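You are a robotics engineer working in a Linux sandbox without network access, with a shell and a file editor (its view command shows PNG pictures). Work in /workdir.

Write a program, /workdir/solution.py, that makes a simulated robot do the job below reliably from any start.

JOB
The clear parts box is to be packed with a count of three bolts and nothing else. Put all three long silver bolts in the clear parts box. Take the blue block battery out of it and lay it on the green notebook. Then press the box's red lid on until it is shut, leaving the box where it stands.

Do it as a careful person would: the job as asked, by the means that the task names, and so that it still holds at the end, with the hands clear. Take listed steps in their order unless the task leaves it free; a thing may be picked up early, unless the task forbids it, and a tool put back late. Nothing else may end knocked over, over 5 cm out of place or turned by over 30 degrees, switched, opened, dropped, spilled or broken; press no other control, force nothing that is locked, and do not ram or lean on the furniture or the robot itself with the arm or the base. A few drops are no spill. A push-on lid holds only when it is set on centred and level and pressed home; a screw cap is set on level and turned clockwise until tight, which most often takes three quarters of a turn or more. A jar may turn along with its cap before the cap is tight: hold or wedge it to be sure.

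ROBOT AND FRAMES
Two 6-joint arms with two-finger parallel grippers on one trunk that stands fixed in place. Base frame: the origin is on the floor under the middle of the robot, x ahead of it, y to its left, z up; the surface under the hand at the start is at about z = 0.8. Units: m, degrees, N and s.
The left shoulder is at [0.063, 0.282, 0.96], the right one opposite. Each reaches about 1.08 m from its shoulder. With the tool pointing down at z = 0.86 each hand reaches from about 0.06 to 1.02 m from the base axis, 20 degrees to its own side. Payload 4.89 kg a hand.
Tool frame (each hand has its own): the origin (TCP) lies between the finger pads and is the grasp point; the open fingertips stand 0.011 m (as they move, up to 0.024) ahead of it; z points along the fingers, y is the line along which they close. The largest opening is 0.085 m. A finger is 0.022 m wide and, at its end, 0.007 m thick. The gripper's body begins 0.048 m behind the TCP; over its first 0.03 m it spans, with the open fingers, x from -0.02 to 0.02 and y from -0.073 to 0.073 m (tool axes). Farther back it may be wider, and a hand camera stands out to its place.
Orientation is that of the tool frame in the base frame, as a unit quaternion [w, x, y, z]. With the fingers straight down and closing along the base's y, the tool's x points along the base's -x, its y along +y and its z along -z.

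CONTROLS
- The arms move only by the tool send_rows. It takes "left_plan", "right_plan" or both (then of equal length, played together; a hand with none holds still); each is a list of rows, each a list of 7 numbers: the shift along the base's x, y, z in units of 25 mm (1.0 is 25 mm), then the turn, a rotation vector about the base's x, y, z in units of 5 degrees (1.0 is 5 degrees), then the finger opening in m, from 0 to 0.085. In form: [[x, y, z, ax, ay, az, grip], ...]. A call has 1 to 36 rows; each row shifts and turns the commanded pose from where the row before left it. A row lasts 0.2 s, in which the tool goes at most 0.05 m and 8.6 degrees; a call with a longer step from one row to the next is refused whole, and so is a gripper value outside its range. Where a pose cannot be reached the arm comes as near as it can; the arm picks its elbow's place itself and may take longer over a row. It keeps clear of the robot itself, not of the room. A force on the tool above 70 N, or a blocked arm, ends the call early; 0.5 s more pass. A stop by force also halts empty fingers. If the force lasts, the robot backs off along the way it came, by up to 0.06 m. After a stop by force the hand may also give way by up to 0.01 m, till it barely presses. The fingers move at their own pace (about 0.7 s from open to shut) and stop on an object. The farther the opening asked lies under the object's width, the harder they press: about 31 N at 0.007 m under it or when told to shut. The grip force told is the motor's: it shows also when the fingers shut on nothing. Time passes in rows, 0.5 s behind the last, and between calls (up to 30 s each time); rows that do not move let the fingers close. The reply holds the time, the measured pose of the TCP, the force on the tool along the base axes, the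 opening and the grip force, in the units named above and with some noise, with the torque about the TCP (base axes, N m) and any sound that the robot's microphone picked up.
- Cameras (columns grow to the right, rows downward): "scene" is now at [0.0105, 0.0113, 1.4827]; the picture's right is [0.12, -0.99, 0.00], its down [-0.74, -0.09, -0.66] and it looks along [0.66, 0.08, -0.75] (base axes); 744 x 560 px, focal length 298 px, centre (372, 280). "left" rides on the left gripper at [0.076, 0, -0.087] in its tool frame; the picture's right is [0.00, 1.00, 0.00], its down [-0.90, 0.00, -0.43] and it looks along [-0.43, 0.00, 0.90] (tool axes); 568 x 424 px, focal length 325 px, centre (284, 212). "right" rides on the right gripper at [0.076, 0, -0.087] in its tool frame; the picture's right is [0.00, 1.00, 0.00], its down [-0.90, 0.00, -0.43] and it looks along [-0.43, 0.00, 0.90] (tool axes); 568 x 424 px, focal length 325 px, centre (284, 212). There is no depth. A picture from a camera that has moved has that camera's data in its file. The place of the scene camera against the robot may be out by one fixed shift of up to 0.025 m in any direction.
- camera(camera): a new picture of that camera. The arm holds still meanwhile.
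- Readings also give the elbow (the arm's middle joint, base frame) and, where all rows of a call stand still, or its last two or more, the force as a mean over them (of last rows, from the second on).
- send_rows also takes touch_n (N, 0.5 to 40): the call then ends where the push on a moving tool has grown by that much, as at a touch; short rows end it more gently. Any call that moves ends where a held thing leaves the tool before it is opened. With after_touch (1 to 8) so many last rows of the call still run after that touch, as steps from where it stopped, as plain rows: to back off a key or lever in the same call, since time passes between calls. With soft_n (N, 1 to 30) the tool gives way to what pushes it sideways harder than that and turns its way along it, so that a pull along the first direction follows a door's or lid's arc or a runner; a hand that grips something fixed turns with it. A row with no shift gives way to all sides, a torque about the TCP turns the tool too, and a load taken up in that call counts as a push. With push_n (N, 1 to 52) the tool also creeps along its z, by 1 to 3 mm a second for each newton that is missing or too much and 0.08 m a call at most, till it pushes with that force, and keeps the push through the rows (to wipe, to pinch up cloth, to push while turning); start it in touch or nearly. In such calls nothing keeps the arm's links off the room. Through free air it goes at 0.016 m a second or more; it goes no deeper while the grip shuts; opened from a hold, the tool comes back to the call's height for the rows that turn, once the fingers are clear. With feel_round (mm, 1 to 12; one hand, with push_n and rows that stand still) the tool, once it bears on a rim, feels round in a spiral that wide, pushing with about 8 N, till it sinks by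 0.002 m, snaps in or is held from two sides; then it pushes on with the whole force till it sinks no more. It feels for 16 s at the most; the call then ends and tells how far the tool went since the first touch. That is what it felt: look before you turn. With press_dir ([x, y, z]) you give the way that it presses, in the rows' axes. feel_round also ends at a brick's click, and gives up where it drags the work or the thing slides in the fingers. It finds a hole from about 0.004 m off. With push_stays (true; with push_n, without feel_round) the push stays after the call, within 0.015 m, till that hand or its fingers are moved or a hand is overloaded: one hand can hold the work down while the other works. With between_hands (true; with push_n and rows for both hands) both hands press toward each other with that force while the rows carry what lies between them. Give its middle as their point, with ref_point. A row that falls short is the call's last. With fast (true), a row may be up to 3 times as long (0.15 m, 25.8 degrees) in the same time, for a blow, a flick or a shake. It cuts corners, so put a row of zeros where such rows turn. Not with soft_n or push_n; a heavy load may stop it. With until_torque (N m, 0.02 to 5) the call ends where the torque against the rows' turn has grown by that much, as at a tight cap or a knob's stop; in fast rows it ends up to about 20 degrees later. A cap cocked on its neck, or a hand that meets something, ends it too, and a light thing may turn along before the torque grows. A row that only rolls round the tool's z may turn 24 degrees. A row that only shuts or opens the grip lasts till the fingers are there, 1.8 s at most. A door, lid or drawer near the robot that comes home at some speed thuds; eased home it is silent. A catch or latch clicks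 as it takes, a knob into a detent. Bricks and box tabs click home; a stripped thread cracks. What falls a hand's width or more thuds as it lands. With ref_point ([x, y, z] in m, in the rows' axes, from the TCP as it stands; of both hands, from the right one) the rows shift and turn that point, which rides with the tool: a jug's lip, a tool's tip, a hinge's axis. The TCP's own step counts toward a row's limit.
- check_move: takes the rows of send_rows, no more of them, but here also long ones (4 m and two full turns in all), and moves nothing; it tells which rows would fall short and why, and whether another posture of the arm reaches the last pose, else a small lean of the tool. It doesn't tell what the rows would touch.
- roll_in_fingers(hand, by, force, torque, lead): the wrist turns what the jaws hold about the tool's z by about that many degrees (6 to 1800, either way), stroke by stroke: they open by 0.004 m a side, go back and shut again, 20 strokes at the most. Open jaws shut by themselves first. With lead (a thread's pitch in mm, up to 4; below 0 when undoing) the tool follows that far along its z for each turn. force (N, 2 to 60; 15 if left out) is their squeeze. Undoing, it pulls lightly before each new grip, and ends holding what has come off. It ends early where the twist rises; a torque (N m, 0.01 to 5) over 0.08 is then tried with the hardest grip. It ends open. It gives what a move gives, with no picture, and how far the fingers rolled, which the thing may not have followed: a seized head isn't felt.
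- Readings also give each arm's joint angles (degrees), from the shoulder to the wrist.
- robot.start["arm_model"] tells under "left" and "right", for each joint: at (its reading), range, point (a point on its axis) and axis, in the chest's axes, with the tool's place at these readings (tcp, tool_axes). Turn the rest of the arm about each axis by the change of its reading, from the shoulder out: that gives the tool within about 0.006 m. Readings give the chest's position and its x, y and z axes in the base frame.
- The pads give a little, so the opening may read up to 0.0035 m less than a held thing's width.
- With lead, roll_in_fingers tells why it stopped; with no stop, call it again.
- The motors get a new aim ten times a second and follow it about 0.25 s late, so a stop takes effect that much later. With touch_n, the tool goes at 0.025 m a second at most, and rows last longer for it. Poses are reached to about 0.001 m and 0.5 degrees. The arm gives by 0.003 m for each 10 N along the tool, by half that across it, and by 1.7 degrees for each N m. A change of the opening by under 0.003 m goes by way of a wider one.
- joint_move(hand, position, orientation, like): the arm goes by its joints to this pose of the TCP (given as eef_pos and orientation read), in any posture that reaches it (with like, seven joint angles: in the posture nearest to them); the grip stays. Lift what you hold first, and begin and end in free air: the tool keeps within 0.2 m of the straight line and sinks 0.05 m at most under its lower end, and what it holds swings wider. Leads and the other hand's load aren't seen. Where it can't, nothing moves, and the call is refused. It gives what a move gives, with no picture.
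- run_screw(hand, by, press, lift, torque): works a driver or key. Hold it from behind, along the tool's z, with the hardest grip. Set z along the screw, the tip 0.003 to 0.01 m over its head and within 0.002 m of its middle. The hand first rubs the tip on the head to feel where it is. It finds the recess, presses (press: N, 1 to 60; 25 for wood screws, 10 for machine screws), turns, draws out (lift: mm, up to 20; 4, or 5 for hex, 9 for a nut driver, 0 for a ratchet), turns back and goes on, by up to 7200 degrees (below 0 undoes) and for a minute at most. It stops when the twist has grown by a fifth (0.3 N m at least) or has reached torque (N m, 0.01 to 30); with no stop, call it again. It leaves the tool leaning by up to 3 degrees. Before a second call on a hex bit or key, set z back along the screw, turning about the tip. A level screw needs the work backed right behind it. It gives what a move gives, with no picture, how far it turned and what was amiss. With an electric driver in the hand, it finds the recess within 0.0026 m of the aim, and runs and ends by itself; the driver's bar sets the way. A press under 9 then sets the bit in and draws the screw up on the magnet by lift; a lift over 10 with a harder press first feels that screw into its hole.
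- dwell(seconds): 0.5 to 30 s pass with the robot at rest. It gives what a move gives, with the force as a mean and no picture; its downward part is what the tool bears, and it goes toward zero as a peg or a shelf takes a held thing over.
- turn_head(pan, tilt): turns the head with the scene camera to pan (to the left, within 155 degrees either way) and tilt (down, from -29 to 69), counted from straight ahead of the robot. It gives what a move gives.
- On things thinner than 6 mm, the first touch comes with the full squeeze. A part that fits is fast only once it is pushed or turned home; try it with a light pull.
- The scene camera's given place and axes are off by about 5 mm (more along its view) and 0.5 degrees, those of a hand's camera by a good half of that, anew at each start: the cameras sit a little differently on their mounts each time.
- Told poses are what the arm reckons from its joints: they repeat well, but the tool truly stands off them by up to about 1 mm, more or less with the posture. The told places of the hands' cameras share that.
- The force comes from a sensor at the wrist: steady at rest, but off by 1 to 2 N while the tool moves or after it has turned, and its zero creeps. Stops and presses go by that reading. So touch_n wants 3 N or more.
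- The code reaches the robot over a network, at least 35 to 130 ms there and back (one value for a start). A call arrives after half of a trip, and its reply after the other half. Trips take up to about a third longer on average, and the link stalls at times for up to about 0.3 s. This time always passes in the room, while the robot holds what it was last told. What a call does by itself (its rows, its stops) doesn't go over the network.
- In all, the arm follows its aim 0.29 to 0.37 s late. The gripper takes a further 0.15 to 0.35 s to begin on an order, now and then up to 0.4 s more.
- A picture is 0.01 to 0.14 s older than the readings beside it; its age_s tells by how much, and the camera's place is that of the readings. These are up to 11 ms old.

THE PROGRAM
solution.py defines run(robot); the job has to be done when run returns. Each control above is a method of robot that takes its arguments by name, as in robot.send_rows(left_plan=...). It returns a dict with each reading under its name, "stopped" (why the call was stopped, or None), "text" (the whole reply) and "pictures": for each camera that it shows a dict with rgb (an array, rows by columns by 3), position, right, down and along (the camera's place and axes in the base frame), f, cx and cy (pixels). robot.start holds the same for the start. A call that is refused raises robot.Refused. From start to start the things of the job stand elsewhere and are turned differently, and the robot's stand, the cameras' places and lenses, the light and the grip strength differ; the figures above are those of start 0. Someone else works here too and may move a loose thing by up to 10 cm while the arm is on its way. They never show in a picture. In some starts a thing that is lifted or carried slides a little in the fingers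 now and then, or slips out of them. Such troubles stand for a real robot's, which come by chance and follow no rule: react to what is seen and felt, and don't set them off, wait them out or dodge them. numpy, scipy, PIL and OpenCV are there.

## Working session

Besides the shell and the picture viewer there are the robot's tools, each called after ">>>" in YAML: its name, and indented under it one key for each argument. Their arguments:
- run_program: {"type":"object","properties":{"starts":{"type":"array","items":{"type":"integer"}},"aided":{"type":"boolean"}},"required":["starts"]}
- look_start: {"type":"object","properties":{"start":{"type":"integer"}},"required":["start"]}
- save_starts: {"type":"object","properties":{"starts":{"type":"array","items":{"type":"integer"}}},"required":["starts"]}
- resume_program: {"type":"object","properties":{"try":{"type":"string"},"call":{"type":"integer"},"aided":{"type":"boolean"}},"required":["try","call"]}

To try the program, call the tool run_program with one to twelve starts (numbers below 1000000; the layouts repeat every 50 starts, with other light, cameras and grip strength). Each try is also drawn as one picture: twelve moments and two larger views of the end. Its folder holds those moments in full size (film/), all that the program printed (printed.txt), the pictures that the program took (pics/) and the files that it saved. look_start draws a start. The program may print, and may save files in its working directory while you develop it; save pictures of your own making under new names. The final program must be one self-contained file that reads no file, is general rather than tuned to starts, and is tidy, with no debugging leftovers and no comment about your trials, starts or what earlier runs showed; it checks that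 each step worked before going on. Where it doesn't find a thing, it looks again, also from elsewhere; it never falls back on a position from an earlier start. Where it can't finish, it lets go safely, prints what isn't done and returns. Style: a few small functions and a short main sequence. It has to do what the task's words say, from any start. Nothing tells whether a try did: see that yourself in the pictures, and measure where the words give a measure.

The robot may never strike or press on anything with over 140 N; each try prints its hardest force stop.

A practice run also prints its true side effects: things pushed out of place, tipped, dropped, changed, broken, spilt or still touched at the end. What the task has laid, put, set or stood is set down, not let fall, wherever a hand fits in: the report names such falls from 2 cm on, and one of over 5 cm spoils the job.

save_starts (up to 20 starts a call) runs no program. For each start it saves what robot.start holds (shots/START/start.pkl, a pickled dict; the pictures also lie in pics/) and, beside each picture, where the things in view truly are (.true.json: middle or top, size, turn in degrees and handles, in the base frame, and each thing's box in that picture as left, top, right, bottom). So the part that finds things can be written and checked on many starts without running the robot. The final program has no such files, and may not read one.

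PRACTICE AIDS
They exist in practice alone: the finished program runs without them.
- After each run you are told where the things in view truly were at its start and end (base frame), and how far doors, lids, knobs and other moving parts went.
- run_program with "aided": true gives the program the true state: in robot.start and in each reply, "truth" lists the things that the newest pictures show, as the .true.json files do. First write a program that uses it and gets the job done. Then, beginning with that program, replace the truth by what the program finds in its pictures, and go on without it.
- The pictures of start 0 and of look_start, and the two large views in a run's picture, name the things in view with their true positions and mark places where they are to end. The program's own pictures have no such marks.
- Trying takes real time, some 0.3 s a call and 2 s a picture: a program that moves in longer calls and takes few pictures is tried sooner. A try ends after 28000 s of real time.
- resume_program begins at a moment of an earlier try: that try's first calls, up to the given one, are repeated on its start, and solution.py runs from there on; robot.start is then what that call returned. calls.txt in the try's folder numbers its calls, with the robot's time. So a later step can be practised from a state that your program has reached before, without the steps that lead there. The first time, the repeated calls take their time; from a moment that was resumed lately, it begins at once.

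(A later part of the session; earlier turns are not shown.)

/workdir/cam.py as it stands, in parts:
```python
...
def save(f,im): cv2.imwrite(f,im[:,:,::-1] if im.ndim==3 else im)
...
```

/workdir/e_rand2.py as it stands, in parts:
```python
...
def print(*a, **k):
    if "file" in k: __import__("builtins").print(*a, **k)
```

```bash
cd /workdir && sed -n 430,900p core.py
```

```text
        return choice
    raise Trouble("a thing lies out of reach")


def slide(hand, things, point, goal, turn=0):
    """With the shut fingers on a point of a thing, slide that point to a goal and turn the thing about it."""
    start, hand.opening = choose_grip(hand, things, [(pressing(point, -turn / 2, lean), 0) for lean in (3, 16, 28)])
    if hand.hover(start) and hand.feel(raised(start, -0.008), step=0.005):
        hand.move(pose((*goal[:2, 3], point[2]), turn) @ pose(-point) @ hand.frame(), step=0.005, push_n=4)


# Finding

def spot(robot, name):
    """A thing's rough place, from the head camera."""
    guesses = [pose((x, y, TABLE)) for x, y in product(np.arange(0.4, 1.1, 0.2), np.arange(-0.5, 0.6, 0.2))]
    for pan in (0, -25, 25):
        robot.turn_head(pan=pan, tilt=42)
        score, frame = best_match(Picture(robot.camera(camera="scene")["pictures"]["scene"]), name, guesses, 0.1)
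        if score > 0.68:
            return frame
    raise Trouble(f"the {name} is not to be seen")


def locate(hand, things, name, height, heading=135, along=0):
    """Measure a thing from above a point on its long axis, following it if it has moved; gives the picture."""
    for _ in range(5):
        picture = hand.view(things[name] @ pose((along, 0, 0)), height, heading)
        lifts, free = ((0, 0.02, 0.045), ANY_POSE) if name == "lid" else ((0,), ON_TABLE)
        score, frame = best_match(picture, name, [pose((*things[name][:2, 3], TABLE + lift)) for lift in lifts], 0.15)
        if score < 0.45:
            hand.park()
            things[name] = spot(hand.robot, name)
            continue
        centred = apart(frame, things[name]) < 0.025
        things[name] = outward(fit([picture], name, frame, free)[1])
        if centred:
            return picture
    raise Trouble(f"the {name} could not be measured")


def surroundings(things):
    """Places, each with a heading for the hand, whose views cover the bench around the notebook and the box."""
    middle = pose((things["notebook"] + things["box"])[:3, 3] / 2, yaw_of(things["box"]))
    lanes = ((0, 135), (-0.1, 45), (0.07, 90))
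    return [(middle @ pose((x, y, 0)), heading) for y, heading in lanes for x in (0, 0.12, -0.12, 0.24, -0.24)]


def survey(hand, things):
    """Find the things, and learn from three views of the lid how the camera truly sits on the hand."""
    Hand(hand.robot, "right", hand.reply).park()
    hand.park()
    things.update({name: spot(hand.robot, name) for name in ("box", "notebook", "lid")})
    for _ in range(4):
        pictures = [locate(hand, things, "lid", *view) for view in ((0.3, -135), (0.23, 20), (0.26, 110))]
        level = pose((*things["lid"][:2, 3], TABLE), yaw_of(things["lid"]))
        agreement, things["lid"] = fit(pictures, "lid", level, ON_TABLE + MOUNT)
        if agreement > 0.85:
            hand.mount = inv(pictures[0].told) @ pictures[0].frame
            return
    raise Trouble("the views of the lid do not agree")


# The bolts

def is_silver(picture, bolt):
    """On the pale bench a silver shank looks grey: neither as pale as the bench nor black."""
    pale = np.log(np.nan_to_num(picture.flat(bolt, 0.06, 0.001)[0].min(2)) + 15)
    shank = np.median(pale[59:62, 45:76], axis=1) - np.percentile(pale, 90)
    return shank.min() < -0.12 and shank.mean() > -0.8


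def loose_bolts(things, picture, near, half, least):
    """Bolts outside the box. The farther from it and from the notebook, the clearer one has to be."""
    for score, bolt in find_bolts(picture, grounded(things, near), half):
        off_box, off_notebook = (beside(things, name, bolt[:3, 3]) for name in ("box", "notebook"))
        clear = score > max(least, 0.4 + 1.8 * min(off_box, off_notebook, 0.15))
        if off_box > 0 and clear and (off_notebook < 0 or is_silver(picture, bolt)):
            yield grounded(things, bolt)


def confirm_bolt(hand, things, sighted):
    """The same bolt as measured from close above, or from aside where the box's rim hides it; else None."""
    aside = sighted + 0.08 * (sighted - things["box"]) / apart(sighted, things["box"])
    for near, heading in ((sighted, 110), (sighted, 20), (aside, 65)):
        for bolt in loose_bolts(things, hand.view(near, 0.22, heading), sighted, 0.016, 0.4):
            if abs(bolt[:3, 0] @ sighted[:3, 0]) > 0.95:
                return bolt
    return None


def next_bolt(hand, things):
    """A bolt outside the box, looked for on the notebook first and then all around; None if there is none."""
    def views():
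        yield locate(hand, things, "notebook", 0.34, 110), things["notebook"]
        yield from ((hand.view(near, 0.27, heading), near) for near, heading in surroundings(things))

    def misses(bolt):
        return sum(apart(bolt, miss) < 0.016 for miss in hand.misses)

    for picture, near in views():
        for sighted in sorted(loose_bolts(things, picture, near, 0.16, 0.5), key=misses):
            bolt = confirm_bolt(hand, things, sighted) if misses(sighted) < 8 else None
            if bolt is not None and any(in_reach(hand, bolt_grips(bolt))):
                return bolt
    return None


def bolt_grips(bolt):
    """Across the shank if there is room, else askew, else end to end. A slight lean pinches least surely."""
    leans = (0, -20, 20, -32, 32, -9, 9)
    styles = ((0, 0.02), (0, 0.012), (35, 0.032), (-35, 0.032), (90, 0.06))
    for lean, (skew, opening), shift, flip in product(leans, styles, (0, 0.008, -0.008), (0, -180)):
        tips = tool(bolt[:3, 3], yaw_of(bolt @ pose(yaw=skew), 60) + flip, lean) @ pose((shift, 0, 0))
        lowest = place(tips, [[-0.011, 0, 0], [0.011, 0, 0]])[:, 2].min()
        if bolt[2, 3] - lowest < 0.002:
            yield raised(tips, bolt[2, 3] - lowest) @ inv(fingertips(opening)), opening


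def way_in(things, grip, opening):
    """The way to a grip: where the fingers have no room to come down on it, they come in from the side."""
    def clearance(entry):
        return min(room(things, raised(entry, height), opening) for height in (0, 0.025, 0.05))

    if clearance(grip) > 0.012:
        return [grip]
    asides = [pose(away * pose(yaw=yaw)[:3, 0]) @ grip for away, yaw in product((0.018, 0.03), range(0, 360, 30))]
    asides.append(grip @ pose((0, 0, -0.03)))
    aside = max(asides, key=lambda entry: min(clearance(entry), 0.015) - 0.3 * apart(entry, grip))
    return [aside, 1.1 * grip - 0.1 * aside, grip]


def pick_bolt(hand, things, bolt):
    """Feel for the ground beside the bolt, pinch it and lift it; True if it is held."""
    grip, hand.opening = choose_grip(hand, things, bolt_grips(bolt))
    way = [raised(point, 0.008) for point in way_in(things, grip, hand.opening)]
    hand.hover(way[0])
    if not hand.feel(*way, step=0.005, force=6):
        hand.feel(raised(grip, -0.016), step=0.002)
    seized = hand.seize("bolt", grip, 0.002, [hand.opening - 0.011])
    return seized and hand.move(way[0]) and hand.hover(way[0]) and hand.holds()


def put_bolt(hand, things, slot):
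    """Lower the held bolt to the box's floor beside the battery; False if it was lost on the way."""
    for _ in range(3):
        release = things["box"] @ tool((slot, 0, BOX_FLOOR + 0.01), 90, -20) @ inv(fingertips(0))
        if not hand.hover(release) or not hand.holds():
            break
        if fit([hand.look()], "box", things["box"], ON_TABLE, (8, 4))[0] > 0.75:
            hand.feel(release, step=0.005)
            return hand.frame()[2, 3] < TABLE + RIM
        locate(hand, things, "box", 0.3)
    return False


def lay_aside(hand, things):
    """Set a bolt that is held end to end on the notebook, where it can be taken across."""
    goal = pose((*(things["notebook"] - hand.frame())[:2, 3], 0)) @ hand.frame()
    if hand.move(goal):
        hand.feel(raised(goal, TABLE - goal[2, 3]), step=0.005)


def box_floor(hand, things, battery_at):
    """How far each millimetre of the box's floor stands out from its surroundings; infinite at the battery."""
    picture = locate(hand, things, "box", 0.24, along=battery_at)
    view = np.nan_to_num(picture.flat(raised(things["box"], BOX_FLOOR + 0.003), 0.082, 0.001)[0][40:-40])
    view = cv2.GaussianBlur(view, (0, 0), 0.8)
    shade, blue = np.log(view.mean(2) + 15), picture.tint(view, "battery")
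    battery = cv2.dilate(blue, np.ones((11, 11))) > np.median(blue) + 25
    return np.where(battery, np.inf, abs(shade - ndimage.median_filter(shade, 21)))


def pack_bolts(hand, things):
    """A bolt that slips on the way counts only if something new lies in the box and none is to be found outside."""
    locate(hand, things, "box", 0.3)
    _, battery = find_battery(hand, things, things["box"])
    battery_at = (inv(things["box"]) @ battery)[0, 3]
    floor, put, fell_in = box_floor(hand, things, battery_at), 0, 0
    for _ in range(24):
        bolt = next_bolt(hand, things) if put < BOLTS else None
        if bolt is None:
            break
        held, delivered = pick_bolt(hand, things, bolt), False
        if held and hand.gap() > 0.02:
            lay_aside(hand, things)
        elif held:
            delivered = put_bolt(hand, things, battery_at - np.copysign(0.053 - 0.004 * put, battery_at))
        slipped = hand.let_go() and not delivered
        before, floor = floor, box_floor(hand, things, battery_at)
        new_area = np.sum(np.isfinite(floor) & (floor > cv2.dilate(before, None) + 0.06))
        put, fell_in = put + delivered, fell_in + (slipped and new_area > 20)
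    if bolt is not None or put + fell_in < BOLTS:
        raise Trouble(f"only {put + fell_in} of the {BOLTS} bolts are known to be in the box")


# The battery

def battery_in(picture, guess):
    """How well the battery's best fitting body (standing or lying) agrees with the picture, its pose and that body."""
    found = [(0, guess, None)]
    for body in (name for name in BODIES if "battery" in name):
        score, frame = match(picture, body, guess, 0.16, 0.0015)
        if score > 0.55:
            agreement, frame = fit([picture], body, frame, ON_TABLE, (8, 6, 4))
            found.append((score + agreement, outward(frame), body))
    return max(found, key=lambda option: option[0])


def find_battery(hand, things, near):
    """The battery's body and pose, seen from straight above it; looks near a place first, then all around."""
    for battery, heading in [(near, 135)] + surroundings(things):
        for height in (0.28, 0.22, 0.22):
            guess = grounded(things, pose((*battery[:2, 3], TABLE)))
            score, battery, body = battery_in(hand.view(guess, height, heading), guess)
            if body is None:
                break
            if score > 1.15 and apart(battery, guess) < 0.015:
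                return body, battery
    raise Trouble("the battery is not to be seen")


def battery_grips(body, battery):
    """A standing battery is taken aslant where there is room, so that the hand can tip it flat; else from above."""
    length, width, _, height = BODIES[body][-1]
    aslant = list(product([-0.003], [28], (-90, 90, 0, 180))) if body == "standing battery" else []
    from_above = list(product((0, -0.005, 0.005, -0.01, 0.01), (0, 12, -12, 22, -22), (0, 180, 90, -90)))
    for shift, lean, yaw in aslant + from_above:
        span = length if yaw % 180 else width
        tips = battery @ pose(yaw=yaw) @ tool((shift, 0, height - 0.013), 0, lean)
        yield tips @ inv(fingertips(span)), 1.2 * span + 0.006


def centre_battery(hand, things, body, battery):
    """Slide the battery to the middle of the box and square it with the walls."""
    box = things["box"]
    skew = (yaw_of(battery) - yaw_of(box) + 45) % 90 - 45
    slide(hand, things, place(0.85 * battery + 0.15 * box, (0, 0, BODIES[body][-1][3])), box, -skew)


def lay_battery(hand, things, body, battery):
    """Carry the battery to the notebook, no higher than need be, and lay it down; False if it was missed or lost."""
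    grip, hand.opening = choose_grip(hand, things, battery_grips(body, battery))
    lies_in_box = body != "standing battery" and beside(things, "box", battery[:3, 3]) < 0
    if lies_in_box and doubt(hand, things, grip, hand.opening) > 0:
        centre_battery(hand, things, body, battery)
        return False
    hand.travel(drawn_back(grip))
    hand.feel(grip, step=0.005)
    if not hand.seize("battery", grip, 0.014):
        return False
    middle, target = place(battery, (0, 0, BODIES[body][-1][3] / 2)), place(things["notebook"], (0, 0, 0.022))
    line = np.linspace((*middle[:2], TABLE + RIM), (*target[:2], TABLE + RIM), 12)
    line[beside(things, "box", line) < 0.045, 2] += 0.048  # clears the rim even after sliding down to the fingertips
    goal = tool(target, 100, -62 if tilt_of(grip) > 25 else 0) @ pose(-place(inv(hand.frame()), middle))
    lifted, *way = [pose(point - middle) @ hand.frame() for point in line]
    carried = hand.move(lifted) and hand.move(*way, raised(goal, 0.035)) and hand.holds()
    return carried and hand.feel(raised(goal, -0.012)) and hand.holds()


def move_battery(hand, things, laid=False):
    near = things["notebook" if laid else "box"]
    for _ in range(16):
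        locate(hand, things, "notebook" if laid else "box", 0.33)
        body, battery = find_battery(hand, things, near)
        if laid and body != "standing battery" and beside(things, "notebook", battery[:3, 3]) < -0.02:
            return
        laid, near = lay_battery(hand, things, body, battery), hand.frame()
        hand.let_go()
    raise Trouble("the battery does not lie on the notebook")


# The lid

# The lid's way onto the rim: x, y, depth (mm), pitch, roll. The near tab and then one long side dip
# first and are drawn against the wall, which centres the lid on the box before it goes level.
SEATING = [(-3, 0, -9, -3, 0), (-3, 0, 0, -3, 0), (3, 0, 0, -3, 0), (3, 0, 5, 0, 0), (2, -3, 5, 0, 4),
           (2, -3, 10, 0, 4), (2, 3, 10, 0, 4), (2, 3, 14, 0, 0), (0, 0, 14, 0, 0), (0, 0, 22, 0, 0)]


def lid_grips(lid):
    """On the side edges of an end tab, just clear of the lid's body. Leaning away from it reaches farthest."""
    for (lean, x), yaw in product(((-12, -0.082), (0, -0.083), (12, -0.0867)), (0, 180)):
        tips = lid @ pose(yaw=yaw) @ tool((x, 0, 0.006), 180, lean) @ pose((-0.011, 0, 0))
        yield tips @ inv(fingertips(0.05)), 0.068


def gets_at_lid(hand, things):
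    return any(in_reach(hand, (pair for pair in lid_grips(things["lid"]) if doubt(hand, things, *pair) < 0.015)))


def pick_lid(hand, things):
    """Pinch the lid and lift it. Gives its pose in the tool frame, or None if it had moved, was missed or is lost."""
    grip, hand.opening = choose_grip(hand, things, lid_grips(things["lid"]))
    held = outward(inv(grip) @ things["lid"])
    lid = grip @ held
    hand.hover(grip)
    agreement, seen = fit([hand.look()], "lid", lid, ON_TABLE)
    if agreement < 0.5 or apart(seen, lid) > 0.008:
        return None
    hand.feel(lid @ raised(inv(held), 0.03), step=0.005)
    hand.feel(grip)
    if not hand.seize("lid", raised(grip, 0.005), 0.047, (0.056, 0.052)) or hand.gap() > 0.053:
        return None
    return carry_lid(hand, things, held, [raised(lid, max(TABLE + RIM + 0.035 - lid[2, 3], 0.04))])


def carry_lid(hand, things, held, goals):
    """Bring the lid to each goal, measuring after each how it sits in the tool frame; None if it is lost."""
    for goal in goals:
        arrived = hand.move(goal @ inv(held), step=0.025)
        things["lid"] = hand.frame() @ held
        if not arrived or hand.gap() < 0.04:
            return None
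        agreement, lid = fit([hand.look(blanked=())], "lid", things["lid"], ANY_POSE, (40, 30, 16, 8, 4, 4))
        if agreement > 0.6:
            held = inv(hand.frame()) @ lid
    return held


def seated(things, lid):
    on_box = inv(things["box"]) @ lid
    return norm(on_box[:2, 3]) < 0.008 and tilt_of(on_box) < 2 and abs(on_box[2, 3] - LID_RESTING) < 0.003


def put_lid_back(hand, things, held):
    """Set the held lid down where it first lay, turning it as little as the arm's reach allows."""
    rest = things["lid's place"]
    yaw = yaw_of(rest, heading_and_tilt(hand.frame())[0] + 180)
    goal, _ = choose_grip(hand, things, [(pose(rest[:3, 3], yaw + turn) @ inv(held), 0.05) for turn in (0, 180)])
    if carry_lid(hand, things, held, [raised(goal, RIM + 0.03) @ held]) is not None:
        hand.feel(raised(goal, -0.005), step=0.005)
    hand.misses.clear()


def set_lid_on(hand, things, held):
    """Set the held lid on the box, or back at its place if this grip does not reach there or it will not seat."""
    rim = raised(things["box"], RIM)
    way = [rim @ pose((-0.2, 0, 0.035))] if apart(things["lid"], rim) > 0.22 else []
    for nudged in (rim, rim @ pose((0.0015, 0.001, 0))):
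        way.append(raised(nudged, 0.03))
        if not hand.reaches(*way @ inv(held)):
            break
        held, way = carry_lid(hand, things, held, way), []
        if held is None:
            return
        first, *others = [nudged @ pose((x / 1000, y / 1000, 0), 0, *tilt) @ pose((0, 0, -depth / 1000)) @ inv(held)
                          for x, y, depth, *tilt in SEATING]
        hand.move(first, step=0.005)
        if hand.feel(*others, step=0.0025, force=4) and seated(things, hand.frame() @ held):
            return
        hand.hover(hand.frame())
    put_lid_back(hand, things, held)


def fetch_lid(hand, things):
    """The right hand puts the lid back at its place, or slides it that way if both tabs are blocked."""
    hand.park()
    other, lid = Hand(hand.robot, "right", hand.reply), things["lid"]
    other.misses, hand.misses = hand.misses, []
    try:
        if not gets_at_lid(other, things):
            slide(other, things, place(lid, LID_MIDDLE), 0.75 * lid + 0.25 * things["lid's place"])
        elif (held := pick_lid(other, things)) is not None:
            put_lid_back(other, things, held)
    finally:
        other.let_go()
        other.park()


def press_lid(hand, things):
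    """Press the lid's middle with the shut fingers."""
    goal, hand.opening = pressing(place(things["lid"], LID_MIDDLE)), 0
    hand.travel(raised(goal, 0.02))
    hand.feel(raised(goal, -0.024), step=0.002, force=35)
    hand.hover(goal)


def close_box(hand, things):
    """The box is shut when the lid has been pressed and was heard to snap or is seen to have sunk."""
    things["lid's place"], presses = things["lid"], 0
    for _ in range(18):
        locate(hand, things, "lid", 0.33, -135)
        if hand.heard_snap or seated(things, things["lid"]):
            sunk = things["lid"][2, 3] < TABLE + LID_RESTING - 0.001
            if (presses > 0 and hand.heard_snap) or (presses > 1 and sunk):
                return
            press_lid(hand, things)
            presses += 1
        elif gets_at_lid(hand, things):
            if apart(things["lid"], things["box"]) > 0.14:
                locate(hand, things, "box", 0.29, -135)
            held = pick_lid(hand, things)
            if held is not None:
                set_lid_on(hand, things, held)
            hand.let_go()
        else:
            fetch_lid(hand, things)
    raise Trouble("the lid did not snap shut")


STEPS = [("finding the things", survey), ("putting the bolts in the box", pack_bolts),
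         ("laying the battery on the notebook", move_battery), ("shutting the lid", close_box),
         ("checking the battery", lambda hand, things: move_battery(hand, things, laid=True))]


def run(robot):
    hand, things = Hand(robot, "left", robot.start), {}
    for number, (_, step) in enumerate(STEPS):
        try:
            step(hand, things)
        except (Trouble, robot.Refused) as trouble:
            print(f"Stopped: {trouble}. Not done: " + ", ".join(name for name, _ in STEPS[number:]) + ".")
            break
    hand.let_go()
    hand.travel(raised(hand.frame(), 0.15))
```

>>> run_program:
  starts: [40,41,42,43,44,45,46,47,48,49]

```text
start 40: the program ran to its end; ended at 305 s after 215 calls; force stops 0; side effects: none; picture: runs/072_start40/film.png
truly, at the start (base frame, m): long bolt middle [0.691, 0.052, 0.817], turned 52.0 degrees; clear parts box middle [0.87, 0.12, 0.83], turned -135.0 degrees; long bolt middle [0.629, -0.027, 0.817], turned 52.0 degrees; long bolt middle [0.754, 0.003, 0.817], turned 52.0 degrees; block battery middle [0.845, 0.095, 0.828], turned -135.0 degrees; notebook middle [0.691, -0.013, 0.806], turned 142.0 degrees; lid middle [0.583, -0.216, 0.818], turned -135.0 degrees; hand brush middle [0.462, -0.169, 0.818], turned -132.0 degrees; pliers middle [0.638, -0.327, 0.808], turned -143.0 degrees; cross screwdriver middle [0.788, -0.18, 0.815], turned -131.0 degrees
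truly, at the end (base frame, m): clear parts box middle [0.871, 0.121, 0.83], turned -135.0 degrees; block battery middle [0.689, -0.01, 0.822], turned -170.0 degrees; notebook middle [0.691, -0.014, 0.806], turned 142.0 degrees; lid middle [0.871, 0.121, 0.859], turned -135.0 degrees; insulating tape middle [0.643, -0.502, 0.809], turned -135.0 degrees; cross screwdriver middle [0.788, -0.18, 0.815], turned -131.0 degrees
truly, parts that move: fan rotor turns from 0 (shut) to 360 (open) degrees: 0 at the start, 0 to 0 on the way, 0 at the end; top tool cabinet drawer slides from 0 (shut) to 315 (open) mm: 0 at the start, 0 to 0 on the way, 0 at the end; second tool cabinet drawer slides from 0 (shut) to 315 (open) mm: 0 at the start, 0 to 0 on the way, 0 at the end; board socket slides from 0 (shut) to 0 (open) mm: -0 at the start, -0 to -0 on the way, -0 at the end
The bolt slipped out of the fingers.

start 41: the program ran to its end; ended at 319 s after 228 calls; force stops 0; side effects: none; picture: runs/072_start41/film.png
truly, at the start (base frame, m): long bolt middle [0.659, -0.015, 0.817], turned 134.0 degrees; clear parts box middle [0.87, 0.12, 0.83], turned -135.0 degrees; long bolt middle [0.728, -0.087, 0.817], turned 134.0 degrees; long bolt middle [0.716, 0.04, 0.817], turned 134.0 degrees; block battery middle [0.845, 0.095, 0.828], turned -135.0 degrees; notebook middle [0.723, -0.025, 0.806], turned -136.0 degrees; lid middle [0.583, -0.216, 0.818], turned -135.0 degrees; hand brush middle [0.462, -0.169, 0.818], turned -132.0 degrees; pliers middle [0.638, -0.327, 0.808], turned -143.0 degrees; cross screwdriver middle [0.788, -0.18, 0.815], turned -131.0 degrees
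truly, at the end (base frame, m): clear parts box middle [0.87, 0.121, 0.83], turned -135.0 degrees; block battery middle [0.721, -0.024, 0.822], turned 10.0 degrees; notebook middle [0.724, -0.024, 0.806], turned -136.0 degrees; lid middle [0.87, 0.121, 0.859], turned -135.0 degrees; cross screwdriver middle [0.788, -0.18, 0.815], turned -131.0 degrees; insulating tape middle [0.643, -0.502, 0.809], turned -135.0 degrees; spare servo middle [0.926, -0.085, 0.821], turned -150.0 degrees
truly, parts that move: fan rotor turns from 0 (shut) to 360 (open) degrees: 0 at the start, 0 to 0 on the way, 0 at the end; top tool cabinet drawer slides from 0 (shut) to 315 (open) mm: 0 at the start, 0 to 0 on the way, 0 at the end; second tool cabinet drawer slides from 0 (shut) to 315 (open) mm: 0 at the start, 0 to 0 on the way, 0 at the end
The bolt slipped out of the fingers.
The battery slipped out of the fingers.

start 42: the program ran to its end; ended at 294 s after 208 calls; force stops 0; side effects: none; picture: runs/072_start42/film.png
truly, at the start (base frame, m): long bolt middle [0.725, 0.071, 0.817], turned 126.0 degrees; clear parts box middle [0.976, 0.156, 0.83], turned -135.0 degrees; long bolt middle [0.789, 0.119, 0.817], turned 126.0 degrees; block battery middle [0.951, 0.131, 0.828], turned -135.0 degrees; notebook middle [0.788, 0.054, 0.806], turned -144.0 degrees; hand brush middle [0.568, -0.133, 0.818], turned -132.0 degrees; lid middle [0.689, -0.18, 0.818], turned -135.0 degrees; pliers middle [0.744, -0.291, 0.808], turned -143.0 degrees
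truly, at the end (base frame, m): clear parts box middle [0.976, 0.156, 0.83], turned -135.0 degrees; block battery middle [0.784, 0.056, 0.822], turned -170.0 degrees; notebook middle [0.788, 0.054, 0.806], turned -144.0 degrees; lid middle [0.976, 0.156, 0.859], turned -135.0 degrees; cross screwdriver middle [0.894, -0.145, 0.815], turned -131.0 degrees
truly, parts that move: fan rotor turns from 0 (shut) to 360 (open) degrees: 0 at the start, 0 to 0 on the way, 0 at the end; top tool cabinet drawer slides from 0 (shut) to 315 (open) mm: 0 at the start, 0 to 0 on the way, 0 at the end; second tool cabinet drawer slides from 0 (shut) to 315 (open) mm: 0 at the start, 0 to 0 on the way, 0 at the end

start 43: the program ran to its end; ended at 389 s after 286 calls; force stops 0; side effects: none; picture: runs/072_start43/film.png
truly, at the start (base frame, m): long bolt middle [0.625, 0.022, 0.817], turned 146.0 degrees; clear parts box middle [0.834, 0.156, 0.83], turned -135.0 degrees; long bolt middle [0.708, -0.033, 0.817], turned 146.0 degrees; long bolt middle [0.669, 0.089, 0.817], turned 146.0 degrees; block battery middle [0.81, 0.131, 0.828], turned -135.0 degrees; notebook middle [0.69, 0.027, 0.806], turned -124.0 degrees; lid middle [0.548, -0.18, 0.818], turned -135.0 degrees; pliers middle [0.603, -0.291, 0.808], turned -143.0 degrees; cross screwdriver middle [0.753, -0.145, 0.815], turned -131.0 degrees; black fan lead middle [0.766, -0.333, 0.802]; hand brush middle [0.427, -0.133, 0.818], turned -132.0 degrees; black banana plug middle [0.881, -0.223, 0.804], turned -135.0 degrees; insulating tape middle [0.608, -0.467, 0.809], turned -135.0 degrees; spare servo middle [0.891, -0.049, 0.821], turned -150.0 degrees; red fan lead middle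 [0.898, -0.313, 0.802]; fan rotor middle [0.877, -0.424, 0.848], turned to 0.0 degrees (shut 0.0, open 360.0)
truly, at the end (base frame, m): clear parts box middle [0.834, 0.155, 0.83], turned -135.0 degrees; block battery middle [0.689, 0.024, 0.826], turned -75.0 degrees; notebook middle [0.69, 0.027, 0.806], turned -124.0 degrees; lid middle [0.834, 0.155, 0.859], turned -135.0 degrees; insulating tape middle [0.608, -0.467, 0.809], turned -135.0 degrees; cross screwdriver middle [0.753, -0.145, 0.815], turned -131.0 degrees; spare servo middle [0.891, -0.049, 0.821], turned -150.0 degrees
truly, parts that move: fan rotor turns from 0 (shut) to 360 (open) degrees: 0 at the start, 0 to 0 on the way, 0 at the end; top tool cabinet drawer slides from 0 (shut) to 315 (open) mm: 0 at the start, 0 to 0 on the way, 0 at the end; upper arm link turns from 15 (shut) to 165 (open) degrees: 42.8 at the start, 42.8 to 42.8 on the way, 42.8 at the end; second tool cabinet drawer slides from 0 (shut) to 315 (open) mm: 0 at the start, 0 to 0 on the way, 0 at the end; board socket slides from 0 (shut) to 0 (open) mm: -0 at the start, -0 to -0 on the way, -0 at the end; reset button slides from 0 (shut) to 1 (open) mm: -0 at the start, -0 to -0 on the way, -0 at the end
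The bolt slipped out of the fingers.
The fingers missed the bolt.
The lid slipped out of the fingers.

start 44: the program ran to its end; ended at 293 s after 215 calls; force stops 0; side effects: none; picture: runs/072_start44/film.png
truly, at the start (base frame, m): long bolt middle [0.672, 0.063, 0.817], turned 108.0 degrees; clear parts box middle [0.905, 0.156, 0.83], turned -135.0 degrees; long bolt middle [0.703, -0.032, 0.817], turned 108.0 degrees; long bolt middle [0.748, 0.087, 0.817], turned 108.0 degrees; block battery middle [0.88, 0.131, 0.828], turned -135.0 degrees; notebook middle [0.726, 0.026, 0.806], turned -162.0 degrees; hand brush middle [0.498, -0.133, 0.818], turned -132.0 degrees; lid middle [0.619, -0.18, 0.818], turned -135.0 degrees; pliers middle [0.673, -0.291, 0.808], turned -143.0 degrees
truly, at the end (base frame, m): clear parts box middle [0.906, 0.156, 0.83], turned -135.0 degrees; block battery middle [0.724, 0.026, 0.822], turned 10.0 degrees; notebook middle [0.726, 0.026, 0.806], turned -162.0 degrees; lid middle [0.906, 0.156, 0.859], turned -135.0 degrees; cross screwdriver middle [0.824, -0.145, 0.815], turned -131.0 degrees; insulating tape middle [0.679, -0.467, 0.809], turned -135.0 degrees
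truly, parts that move: fan rotor turns from 0 (shut) to 360 (open) degrees: 0 at the start, 0 to 0 on the way, 0 at the end; top tool cabinet drawer slides from 0 (shut) to 315 (open) mm: 0 at the start, 0 to 0 on the way, 0 at the end; second tool cabinet drawer slides from 0 (shut) to 315 (open) mm: 0 at the start, 0 to 0 on the way, 0 at the end
The fingers missed the bolt.

start 45: the program ran to its end; ended at 389 s after 316 calls; force stops 0; side effects: none; picture: runs/072_start45/film.png
truly, at the start (base frame, m): clear parts box middle [0.905, 0.156, 0.83], turned -135.0 degrees; long bolt middle [0.751, 0.114, 0.817], turned -53.0 degrees; long bolt middle [0.747, -0.014, 0.817], turned -53.0 degrees; block battery middle [0.88, 0.131, 0.828], turned -135.0 degrees; notebook middle [0.748, 0.051, 0.806], turned 37.0 degrees; lid middle [0.619, -0.18, 0.818], turned -135.0 degrees; hand brush middle [0.498, -0.133, 0.818], turned -132.0 degrees; pliers middle [0.673, -0.291, 0.808], turned -143.0 degrees; cross screwdriver middle [0.824, -0.145, 0.815], turned -131.0 degrees; black fan lead middle [0.836, -0.333, 0.802]; insulating tape middle [0.679, -0.467, 0.809], turned -135.0 degrees
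truly, at the end (base frame, m): clear parts box middle [0.896, 0.147, 0.83], turned -134.0 degrees; block battery middle [0.75, 0.055, 0.822], turned 10.0 degrees; notebook middle [0.748, 0.051, 0.806], turned 37.0 degrees; lid middle [0.896, 0.147, 0.859], turned 46.0 degrees; cross screwdriver middle [0.824, -0.145, 0.815], turned -131.0 degrees; insulating tape middle [0.679, -0.467, 0.809], turned -135.0 degrees; spare servo middle [0.962, -0.049, 0.821], turned -150.0 degrees
truly, parts that move: fan rotor turns from 0 (shut) to 360 (open) degrees: 0 at the start, 0 to 0 on the way, 0 at the end; top tool cabinet drawer slides from 0 (shut) to 315 (open) mm: 0 at the start, 0 to 0 on the way, 0 at the end; upper arm link turns from 15 (shut) to 165 (open) degrees: 42.8 at the start, 42.8 to 42.8 on the way, 42.8 at the end; forearm link turns from 0 (shut) to 180 (open) degrees: 39 at the start, 39 to 39 on the way, 39 at the end; second tool cabinet drawer slides from 0 (shut) to 315 (open) mm: 0 at the start, 0 to 0 on the way, 0 at the end
The bolt slipped out of the fingers.
The bolt slipped out of the fingers.
The battery slipped out of the fingers.
The lid slipped out of the fingers.

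start 46: the program ran to its end; ended at 266 s after 190 calls; force stops 0; side effects: none; picture: runs/072_start46/film.png
truly, at the start (base frame, m): long bolt middle [0.692, 0.072, 0.817], turned 51.0 degrees; clear parts box middle [0.87, 0.12, 0.83], turned -135.0 degrees; long bolt middle [0.629, -0.006, 0.817], turned 51.0 degrees; block battery middle [0.845, 0.095, 0.828], turned -135.0 degrees; notebook middle [0.691, 0.006, 0.806], turned 141.0 degrees; lid middle [0.583, -0.216, 0.818], turned -135.0 degrees; hand brush middle [0.462, -0.169, 0.818], turned -132.0 degrees; pliers middle [0.638, -0.327, 0.808], turned -143.0 degrees; cross screwdriver middle [0.788, -0.18, 0.815], turned -131.0 degrees; black fan lead middle [0.801, -0.369, 0.802]; insulating tape middle [0.643, -0.502, 0.809], turned -135.0 degrees
truly, at the end (base frame, m): clear parts box middle [0.87, 0.12, 0.83], turned -135.0 degrees; block battery middle [0.688, 0.009, 0.822], turned 10.0 degrees; notebook middle [0.691, 0.006, 0.806], turned 141.0 degrees; lid middle [0.87, 0.12, 0.859], turned -135.0 degrees; insulating tape middle [0.643, -0.502, 0.809], turned -135.0 degrees; cross screwdriver middle [0.788, -0.18, 0.815], turned -131.0 degrees
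truly, parts that move: fan rotor turns from 0 (shut) to 360 (open) degrees: 0 at the start, 0 to 0 on the way, 0 at the end; top tool cabinet drawer slides from 0 (shut) to 315 (open) mm: 0 at the start, 0 to 0 on the way, 0 at the end; upper arm link turns from 15 (shut) to 165 (open) degrees: 42.8 at the start, 42.8 to 42.8 on the way, 42.8 at the end; second tool cabinet drawer slides from 0 (shut) to 315 (open) mm: 0 at the start, 0 to 0 on the way, 0 at the end; board socket slides from 0 (shut) to 0 (open) mm: -0 at the start, -0 to -0 on the way, -0 at the end
The battery slipped out of the fingers.

start 47: the program ran to its end; ended at 253 s after 184 calls; force stops 0; side effects: none; picture: runs/072_start47/film.png
truly, at the start (base frame, m): long bolt middle [0.744, -0.031, 0.817], turned -41.0 degrees; clear parts box middle [0.87, 0.12, 0.83], turned -135.0 degrees; long bolt middle [0.669, 0.035, 0.817], turned -41.0 degrees; long bolt middle [0.691, -0.091, 0.817], turned -41.0 degrees; block battery middle [0.845, 0.095, 0.828], turned -135.0 degrees; notebook middle [0.679, -0.027, 0.806], turned 49.0 degrees; lid middle [0.583, -0.216, 0.818], turned -135.0 degrees; hand brush middle [0.462, -0.169, 0.818], turned -132.0 degrees; pliers middle [0.638, -0.327, 0.808], turned -143.0 degrees; cross screwdriver middle [0.788, -0.18, 0.815], turned -131.0 degrees
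truly, at the end (base frame, m): clear parts box middle [0.87, 0.12, 0.83], turned -135.0 degrees; block battery middle [0.68, -0.023, 0.826], turned 97.0 degrees; notebook middle [0.679, -0.027, 0.806], turned 49.0 degrees; lid middle [0.87, 0.12, 0.859], turned -135.0 degrees; insulating tape middle [0.643, -0.502, 0.809], turned -135.0 degrees; cross screwdriver middle [0.788, -0.18, 0.815], turned -131.0 degrees
truly, parts that move: fan rotor turns from 0 (shut) to 360 (open) degrees: 0 at the start, 0 to 0 on the way, 0 at the end; top tool cabinet drawer slides from 0 (shut) to 315 (open) mm: 0 at the start, 0 to 0 on the way, 0 at the end; second tool cabinet drawer slides from 0 (shut) to 315 (open) mm: 0 at the start, 0 to 0 on the way, 0 at the end; board socket slides from 0 (shut) to 0 (open) mm: -0 at the start, -0 to -0 on the way, -0 at the end

start 48: the program ran to its end; ended at 245 s after 177 calls; force stops 0; side effects: none; picture: runs/072_start48/film.png
truly, at the start (base frame, m): long bolt middle [0.596, 0.075, 0.817], turned 112.0 degrees; clear parts box middle [0.834, 0.156, 0.83], turned -135.0 degrees; long bolt middle [0.634, -0.017, 0.817], turned 112.0 degrees; long bolt middle [0.67, 0.106, 0.817], turned 112.0 degrees; block battery middle [0.81, 0.131, 0.828], turned -135.0 degrees; notebook middle [0.653, 0.043, 0.806], turned -157.0 degrees; lid middle [0.548, -0.18, 0.818], turned -135.0 degrees; hand brush middle [0.427, -0.133, 0.818], turned -132.0 degrees; pliers middle [0.603, -0.291, 0.808], turned -143.0 degrees; cross screwdriver middle [0.753, -0.145, 0.815], turned -131.0 degrees; black fan lead middle [0.766, -0.333, 0.802]; insulating tape middle [0.608, -0.467, 0.809], turned -135.0 degrees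; black banana plug middle [0.881, -0.223, 0.804], turned -135.0 degrees
truly, at the end (base frame, m): clear parts box middle [0.835, 0.156, 0.83], turned -135.0 degrees; block battery middle [0.648, 0.043, 0.826], turned -67.0 degrees; notebook middle [0.652, 0.043, 0.806], turned -157.0 degrees; lid middle [0.835, 0.156, 0.859], turned -135.0 degrees; insulating tape middle [0.608, -0.467, 0.809], turned -135.0 degrees; cross screwdriver middle [0.753, -0.145, 0.815], turned -131.0 degrees
truly, parts that move: fan rotor turns from 0 (shut) to 360 (open) degrees: 0 at the start, 0 to 0 on the way, 0 at the end; top tool cabinet drawer slides from 0 (shut) to 315 (open) mm: 0 at the start, 0 to 0 on the way, 0 at the end; second tool cabinet drawer slides from 0 (shut) to 315 (open) mm: 0 at the start, 0 to 0 on the way, 0 at the end; board socket slides from 0 (shut) to 0 (open) mm: -0 at the start, -0 to -0 on the way, -0 at the end

start 49: the program ran to its end; ended at 351 s after 234 calls; force stops 0; side effects: none; picture: runs/072_start49/film.png
truly, at the start (base frame, m): long bolt middle [0.757, 0.002, 0.817], turned -50.0 degrees; clear parts box middle [0.905, 0.156, 0.83], turned -135.0 degrees; long bolt middle [0.692, 0.078, 0.817], turned -50.0 degrees; long bolt middle [0.696, -0.05, 0.817], turned -50.0 degrees; block battery middle [0.88, 0.131, 0.828], turned -135.0 degrees; notebook middle [0.693, 0.016, 0.806], turned 40.0 degrees; lid middle [0.619, -0.18, 0.818], turned -135.0 degrees; hand brush middle [0.498, -0.133, 0.818], turned -132.0 degrees; pliers middle [0.673, -0.291, 0.808], turned -143.0 degrees; cross screwdriver middle [0.824, -0.145, 0.815], turned -131.0 degrees
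truly, at the end (base frame, m): clear parts box middle [0.905, 0.156, 0.83], turned -135.0 degrees; block battery middle [0.695, 0.021, 0.822], turned -170.0 degrees; notebook middle [0.693, 0.016, 0.806], turned 40.0 degrees; lid middle [0.905, 0.156, 0.859], turned -135.0 degrees; cross screwdriver middle [0.824, -0.145, 0.815], turned -131.0 degrees; insulating tape middle [0.679, -0.467, 0.809], turned -135.0 degrees; hand brush middle [0.498, -0.133, 0.818], turned -132.0 degrees
truly, parts that move: fan rotor turns from 0 (shut) to 360 (open) degrees: 0 at the start, 0 to 0 on the way, 0 at the end; top tool cabinet drawer slides from 0 (shut) to 315 (open) mm: 0 at the start, 0 to 0 on the way, 0 at the end; second tool cabinet drawer slides from 0 (shut) to 315 (open) mm: 0 at the start, 0 to 0 on the way, 0 at the end; board socket slides from 0 (shut) to 0 (open) mm: -0 at the start, -0 to -0 on the way, -0 at the end; reset button slides from 0 (shut) to 1 (open) mm: -0 at the start, -0 to -0 on the way, -0 at the end
The fingers missed the bolt.
The bolt slipped out of the fingers.
```

```bash
cd /workdir && cat boxpics.py; python boxpics.py 072_start40,0.87,0.12 072_start41,0.87,0.12 072_start42,0.976,0.156 072_start43,0.834,0.156 072_start44,0.905,0.156 072_start45,0.9,0.15 072_start46,0.87,0.12 072_start47,0.87,0.12 072_start48,0.834,0.156 072_start49,0.905,0.156; python -c "
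from PIL import Image; print(Image.open('tmp.png').size)"
```

```text
import sys, glob, json, numpy as np, cv2
from PIL import Image
import core as c
tiles=[]
for arg in sys.argv[1:]:
    d,x,y=arg.split(','); box=c.pose((float(x),float(y),0.8),45); best=None
    for f in sorted(glob.glob('runs/'+d+'/pics/*_left.png')):
        s=json.load(open(f[:-3]+'json')); s['rgb']=np.array(Image.open(f).convert('RGB')); p=c.Picture(s)
        if c.apart(p.frame,box)>0.075 or p.frame[2,3]<1.03: continue
        v=np.nan_to_num(p.flat(c.raised(box,0.007),0.085,0.0005)[0][70:-70])
        if np.median(v[...,0]-v[...,1])<30: best=v,f
    t=np.ascontiguousarray(np.uint8(best[0])); cv2.putText(t,d[4:]+' '+best[1][-12:-9],(4,14),0,0.5,(200,0,0),1); tiles.append(t)
while len(tiles)%4: tiles.append(tiles[0]*0)
Image.fromarray(np.vstack([np.hstack(tiles[i:i+4]) for i in range(0,len(tiles),4)])).save('tmp.png')
(1364, 603)
```

View /workdir/tmp.png

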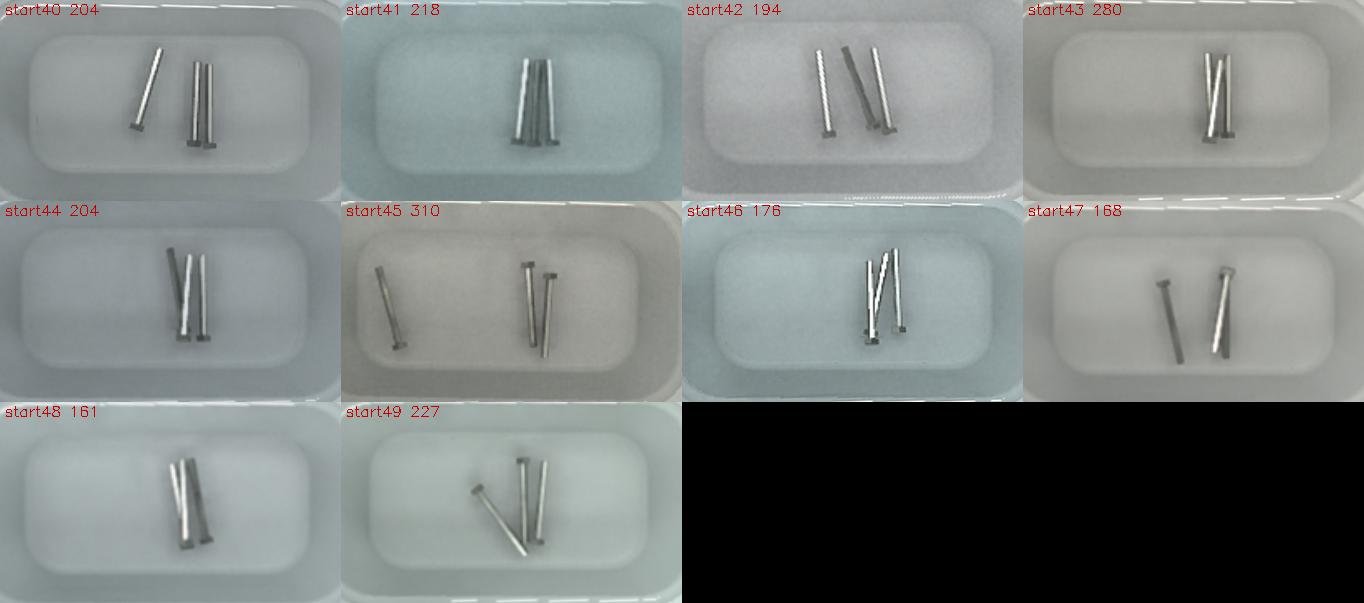

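```bash
cd /workdir && python -c "
from PIL import Image
im=Image.open('tmp.png')
boxes=[(830,230,950,370),(1140,245,1260,385),(130,435,250,575)]
out=Image.new('RGB',(1440,560))
for i,b in enumerate(boxes): out.paste(im.crop(b).resize((480,560),Image.BICUBIC),(480*i,0))
out.save('tmp2.png')"; cmp core.py solution.py && echo same; grep -n "open(\|truth\|imwrite\|\.save\|sleep" solution.py; grep -c snap runs/072_start4*/calls.txt; head -c 600 runs/072_start45/calls.txt
```

```text
same
runs/072_start40/calls.txt:0
runs/072_start41/calls.txt:0
runs/072_start42/calls.txt:0
runs/072_start43/calls.txt:0
runs/072_start44/calls.txt:0
runs/072_start45/calls.txt:0
runs/072_start46/calls.txt:0
runs/072_start47/calls.txt:0
runs/072_start48/calls.txt:0
runs/072_start49/calls.txt:0
1 3.3 s send_rows
2 4.6 s send_rows
3 5.8 s turn_head
4 5.9 s camera
5 8.1 s turn_head
6 8.2 s camera
7 10.6 s turn_head
8 10.7 s camera
9 11.8 s check_move
10 16.5 s send_rows
11 16.6 s camera
12 16.9 s check_move
13 22.2 s send_rows
14 22.3 s camera
15 22.6 s check_move
16 26.1 s send_rows
17 26.1 s camera
18 26.5 s check_move
19 29.8 s send_rows
20 29.9 s camera
21 30.0 s check_move
22 30.9 s send_rows
23 31.0 s camera
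24 31.4 s check_move
25 32.8 s send_rows
26 32.9 s camera
27 33.3 s check_move
28 34.2 s send_rows
29 34.4 s camera
30 34.6 s check_move
31 36.3 s send_rows
32 36.4 s camera
```

View /workdir/tmp2.png

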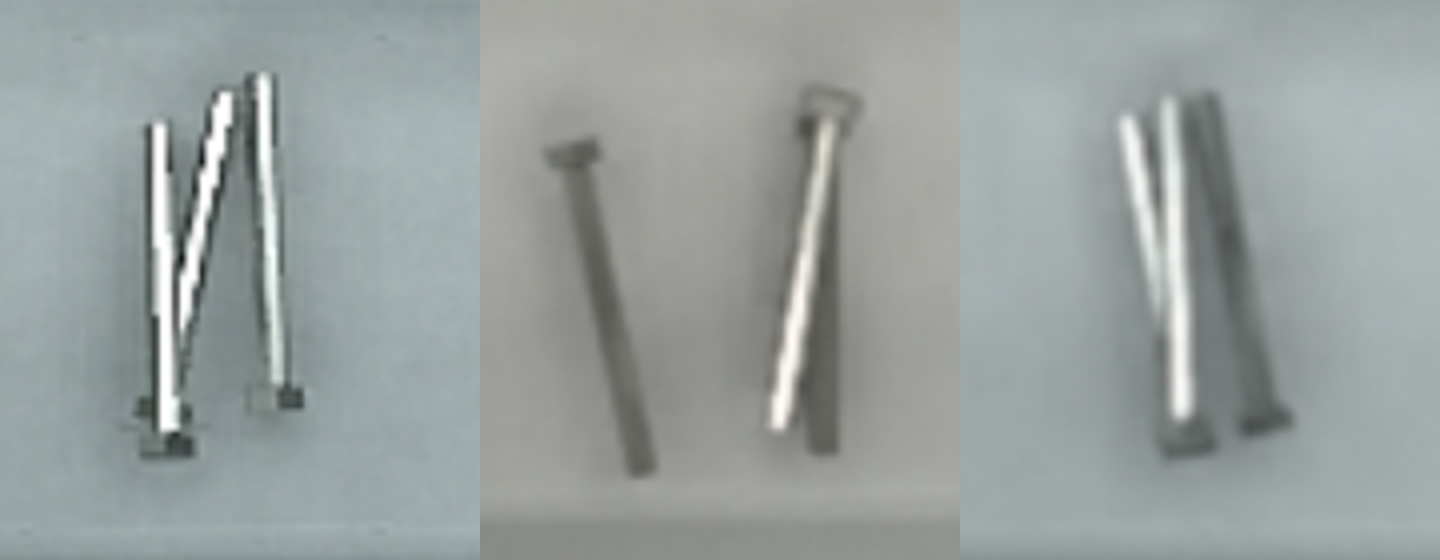

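View /workdir/runs/072_start45/film.png

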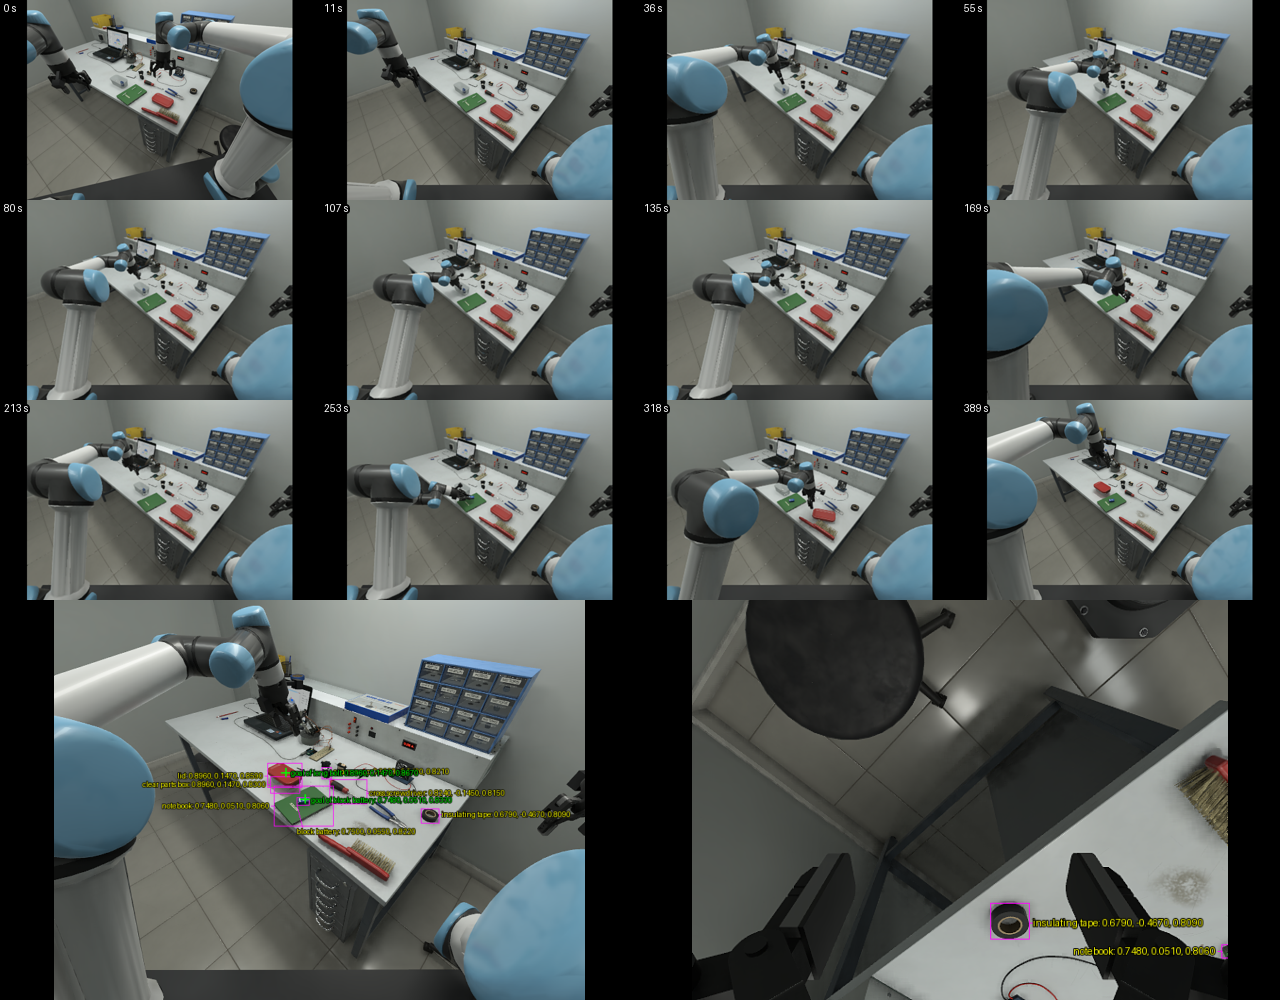

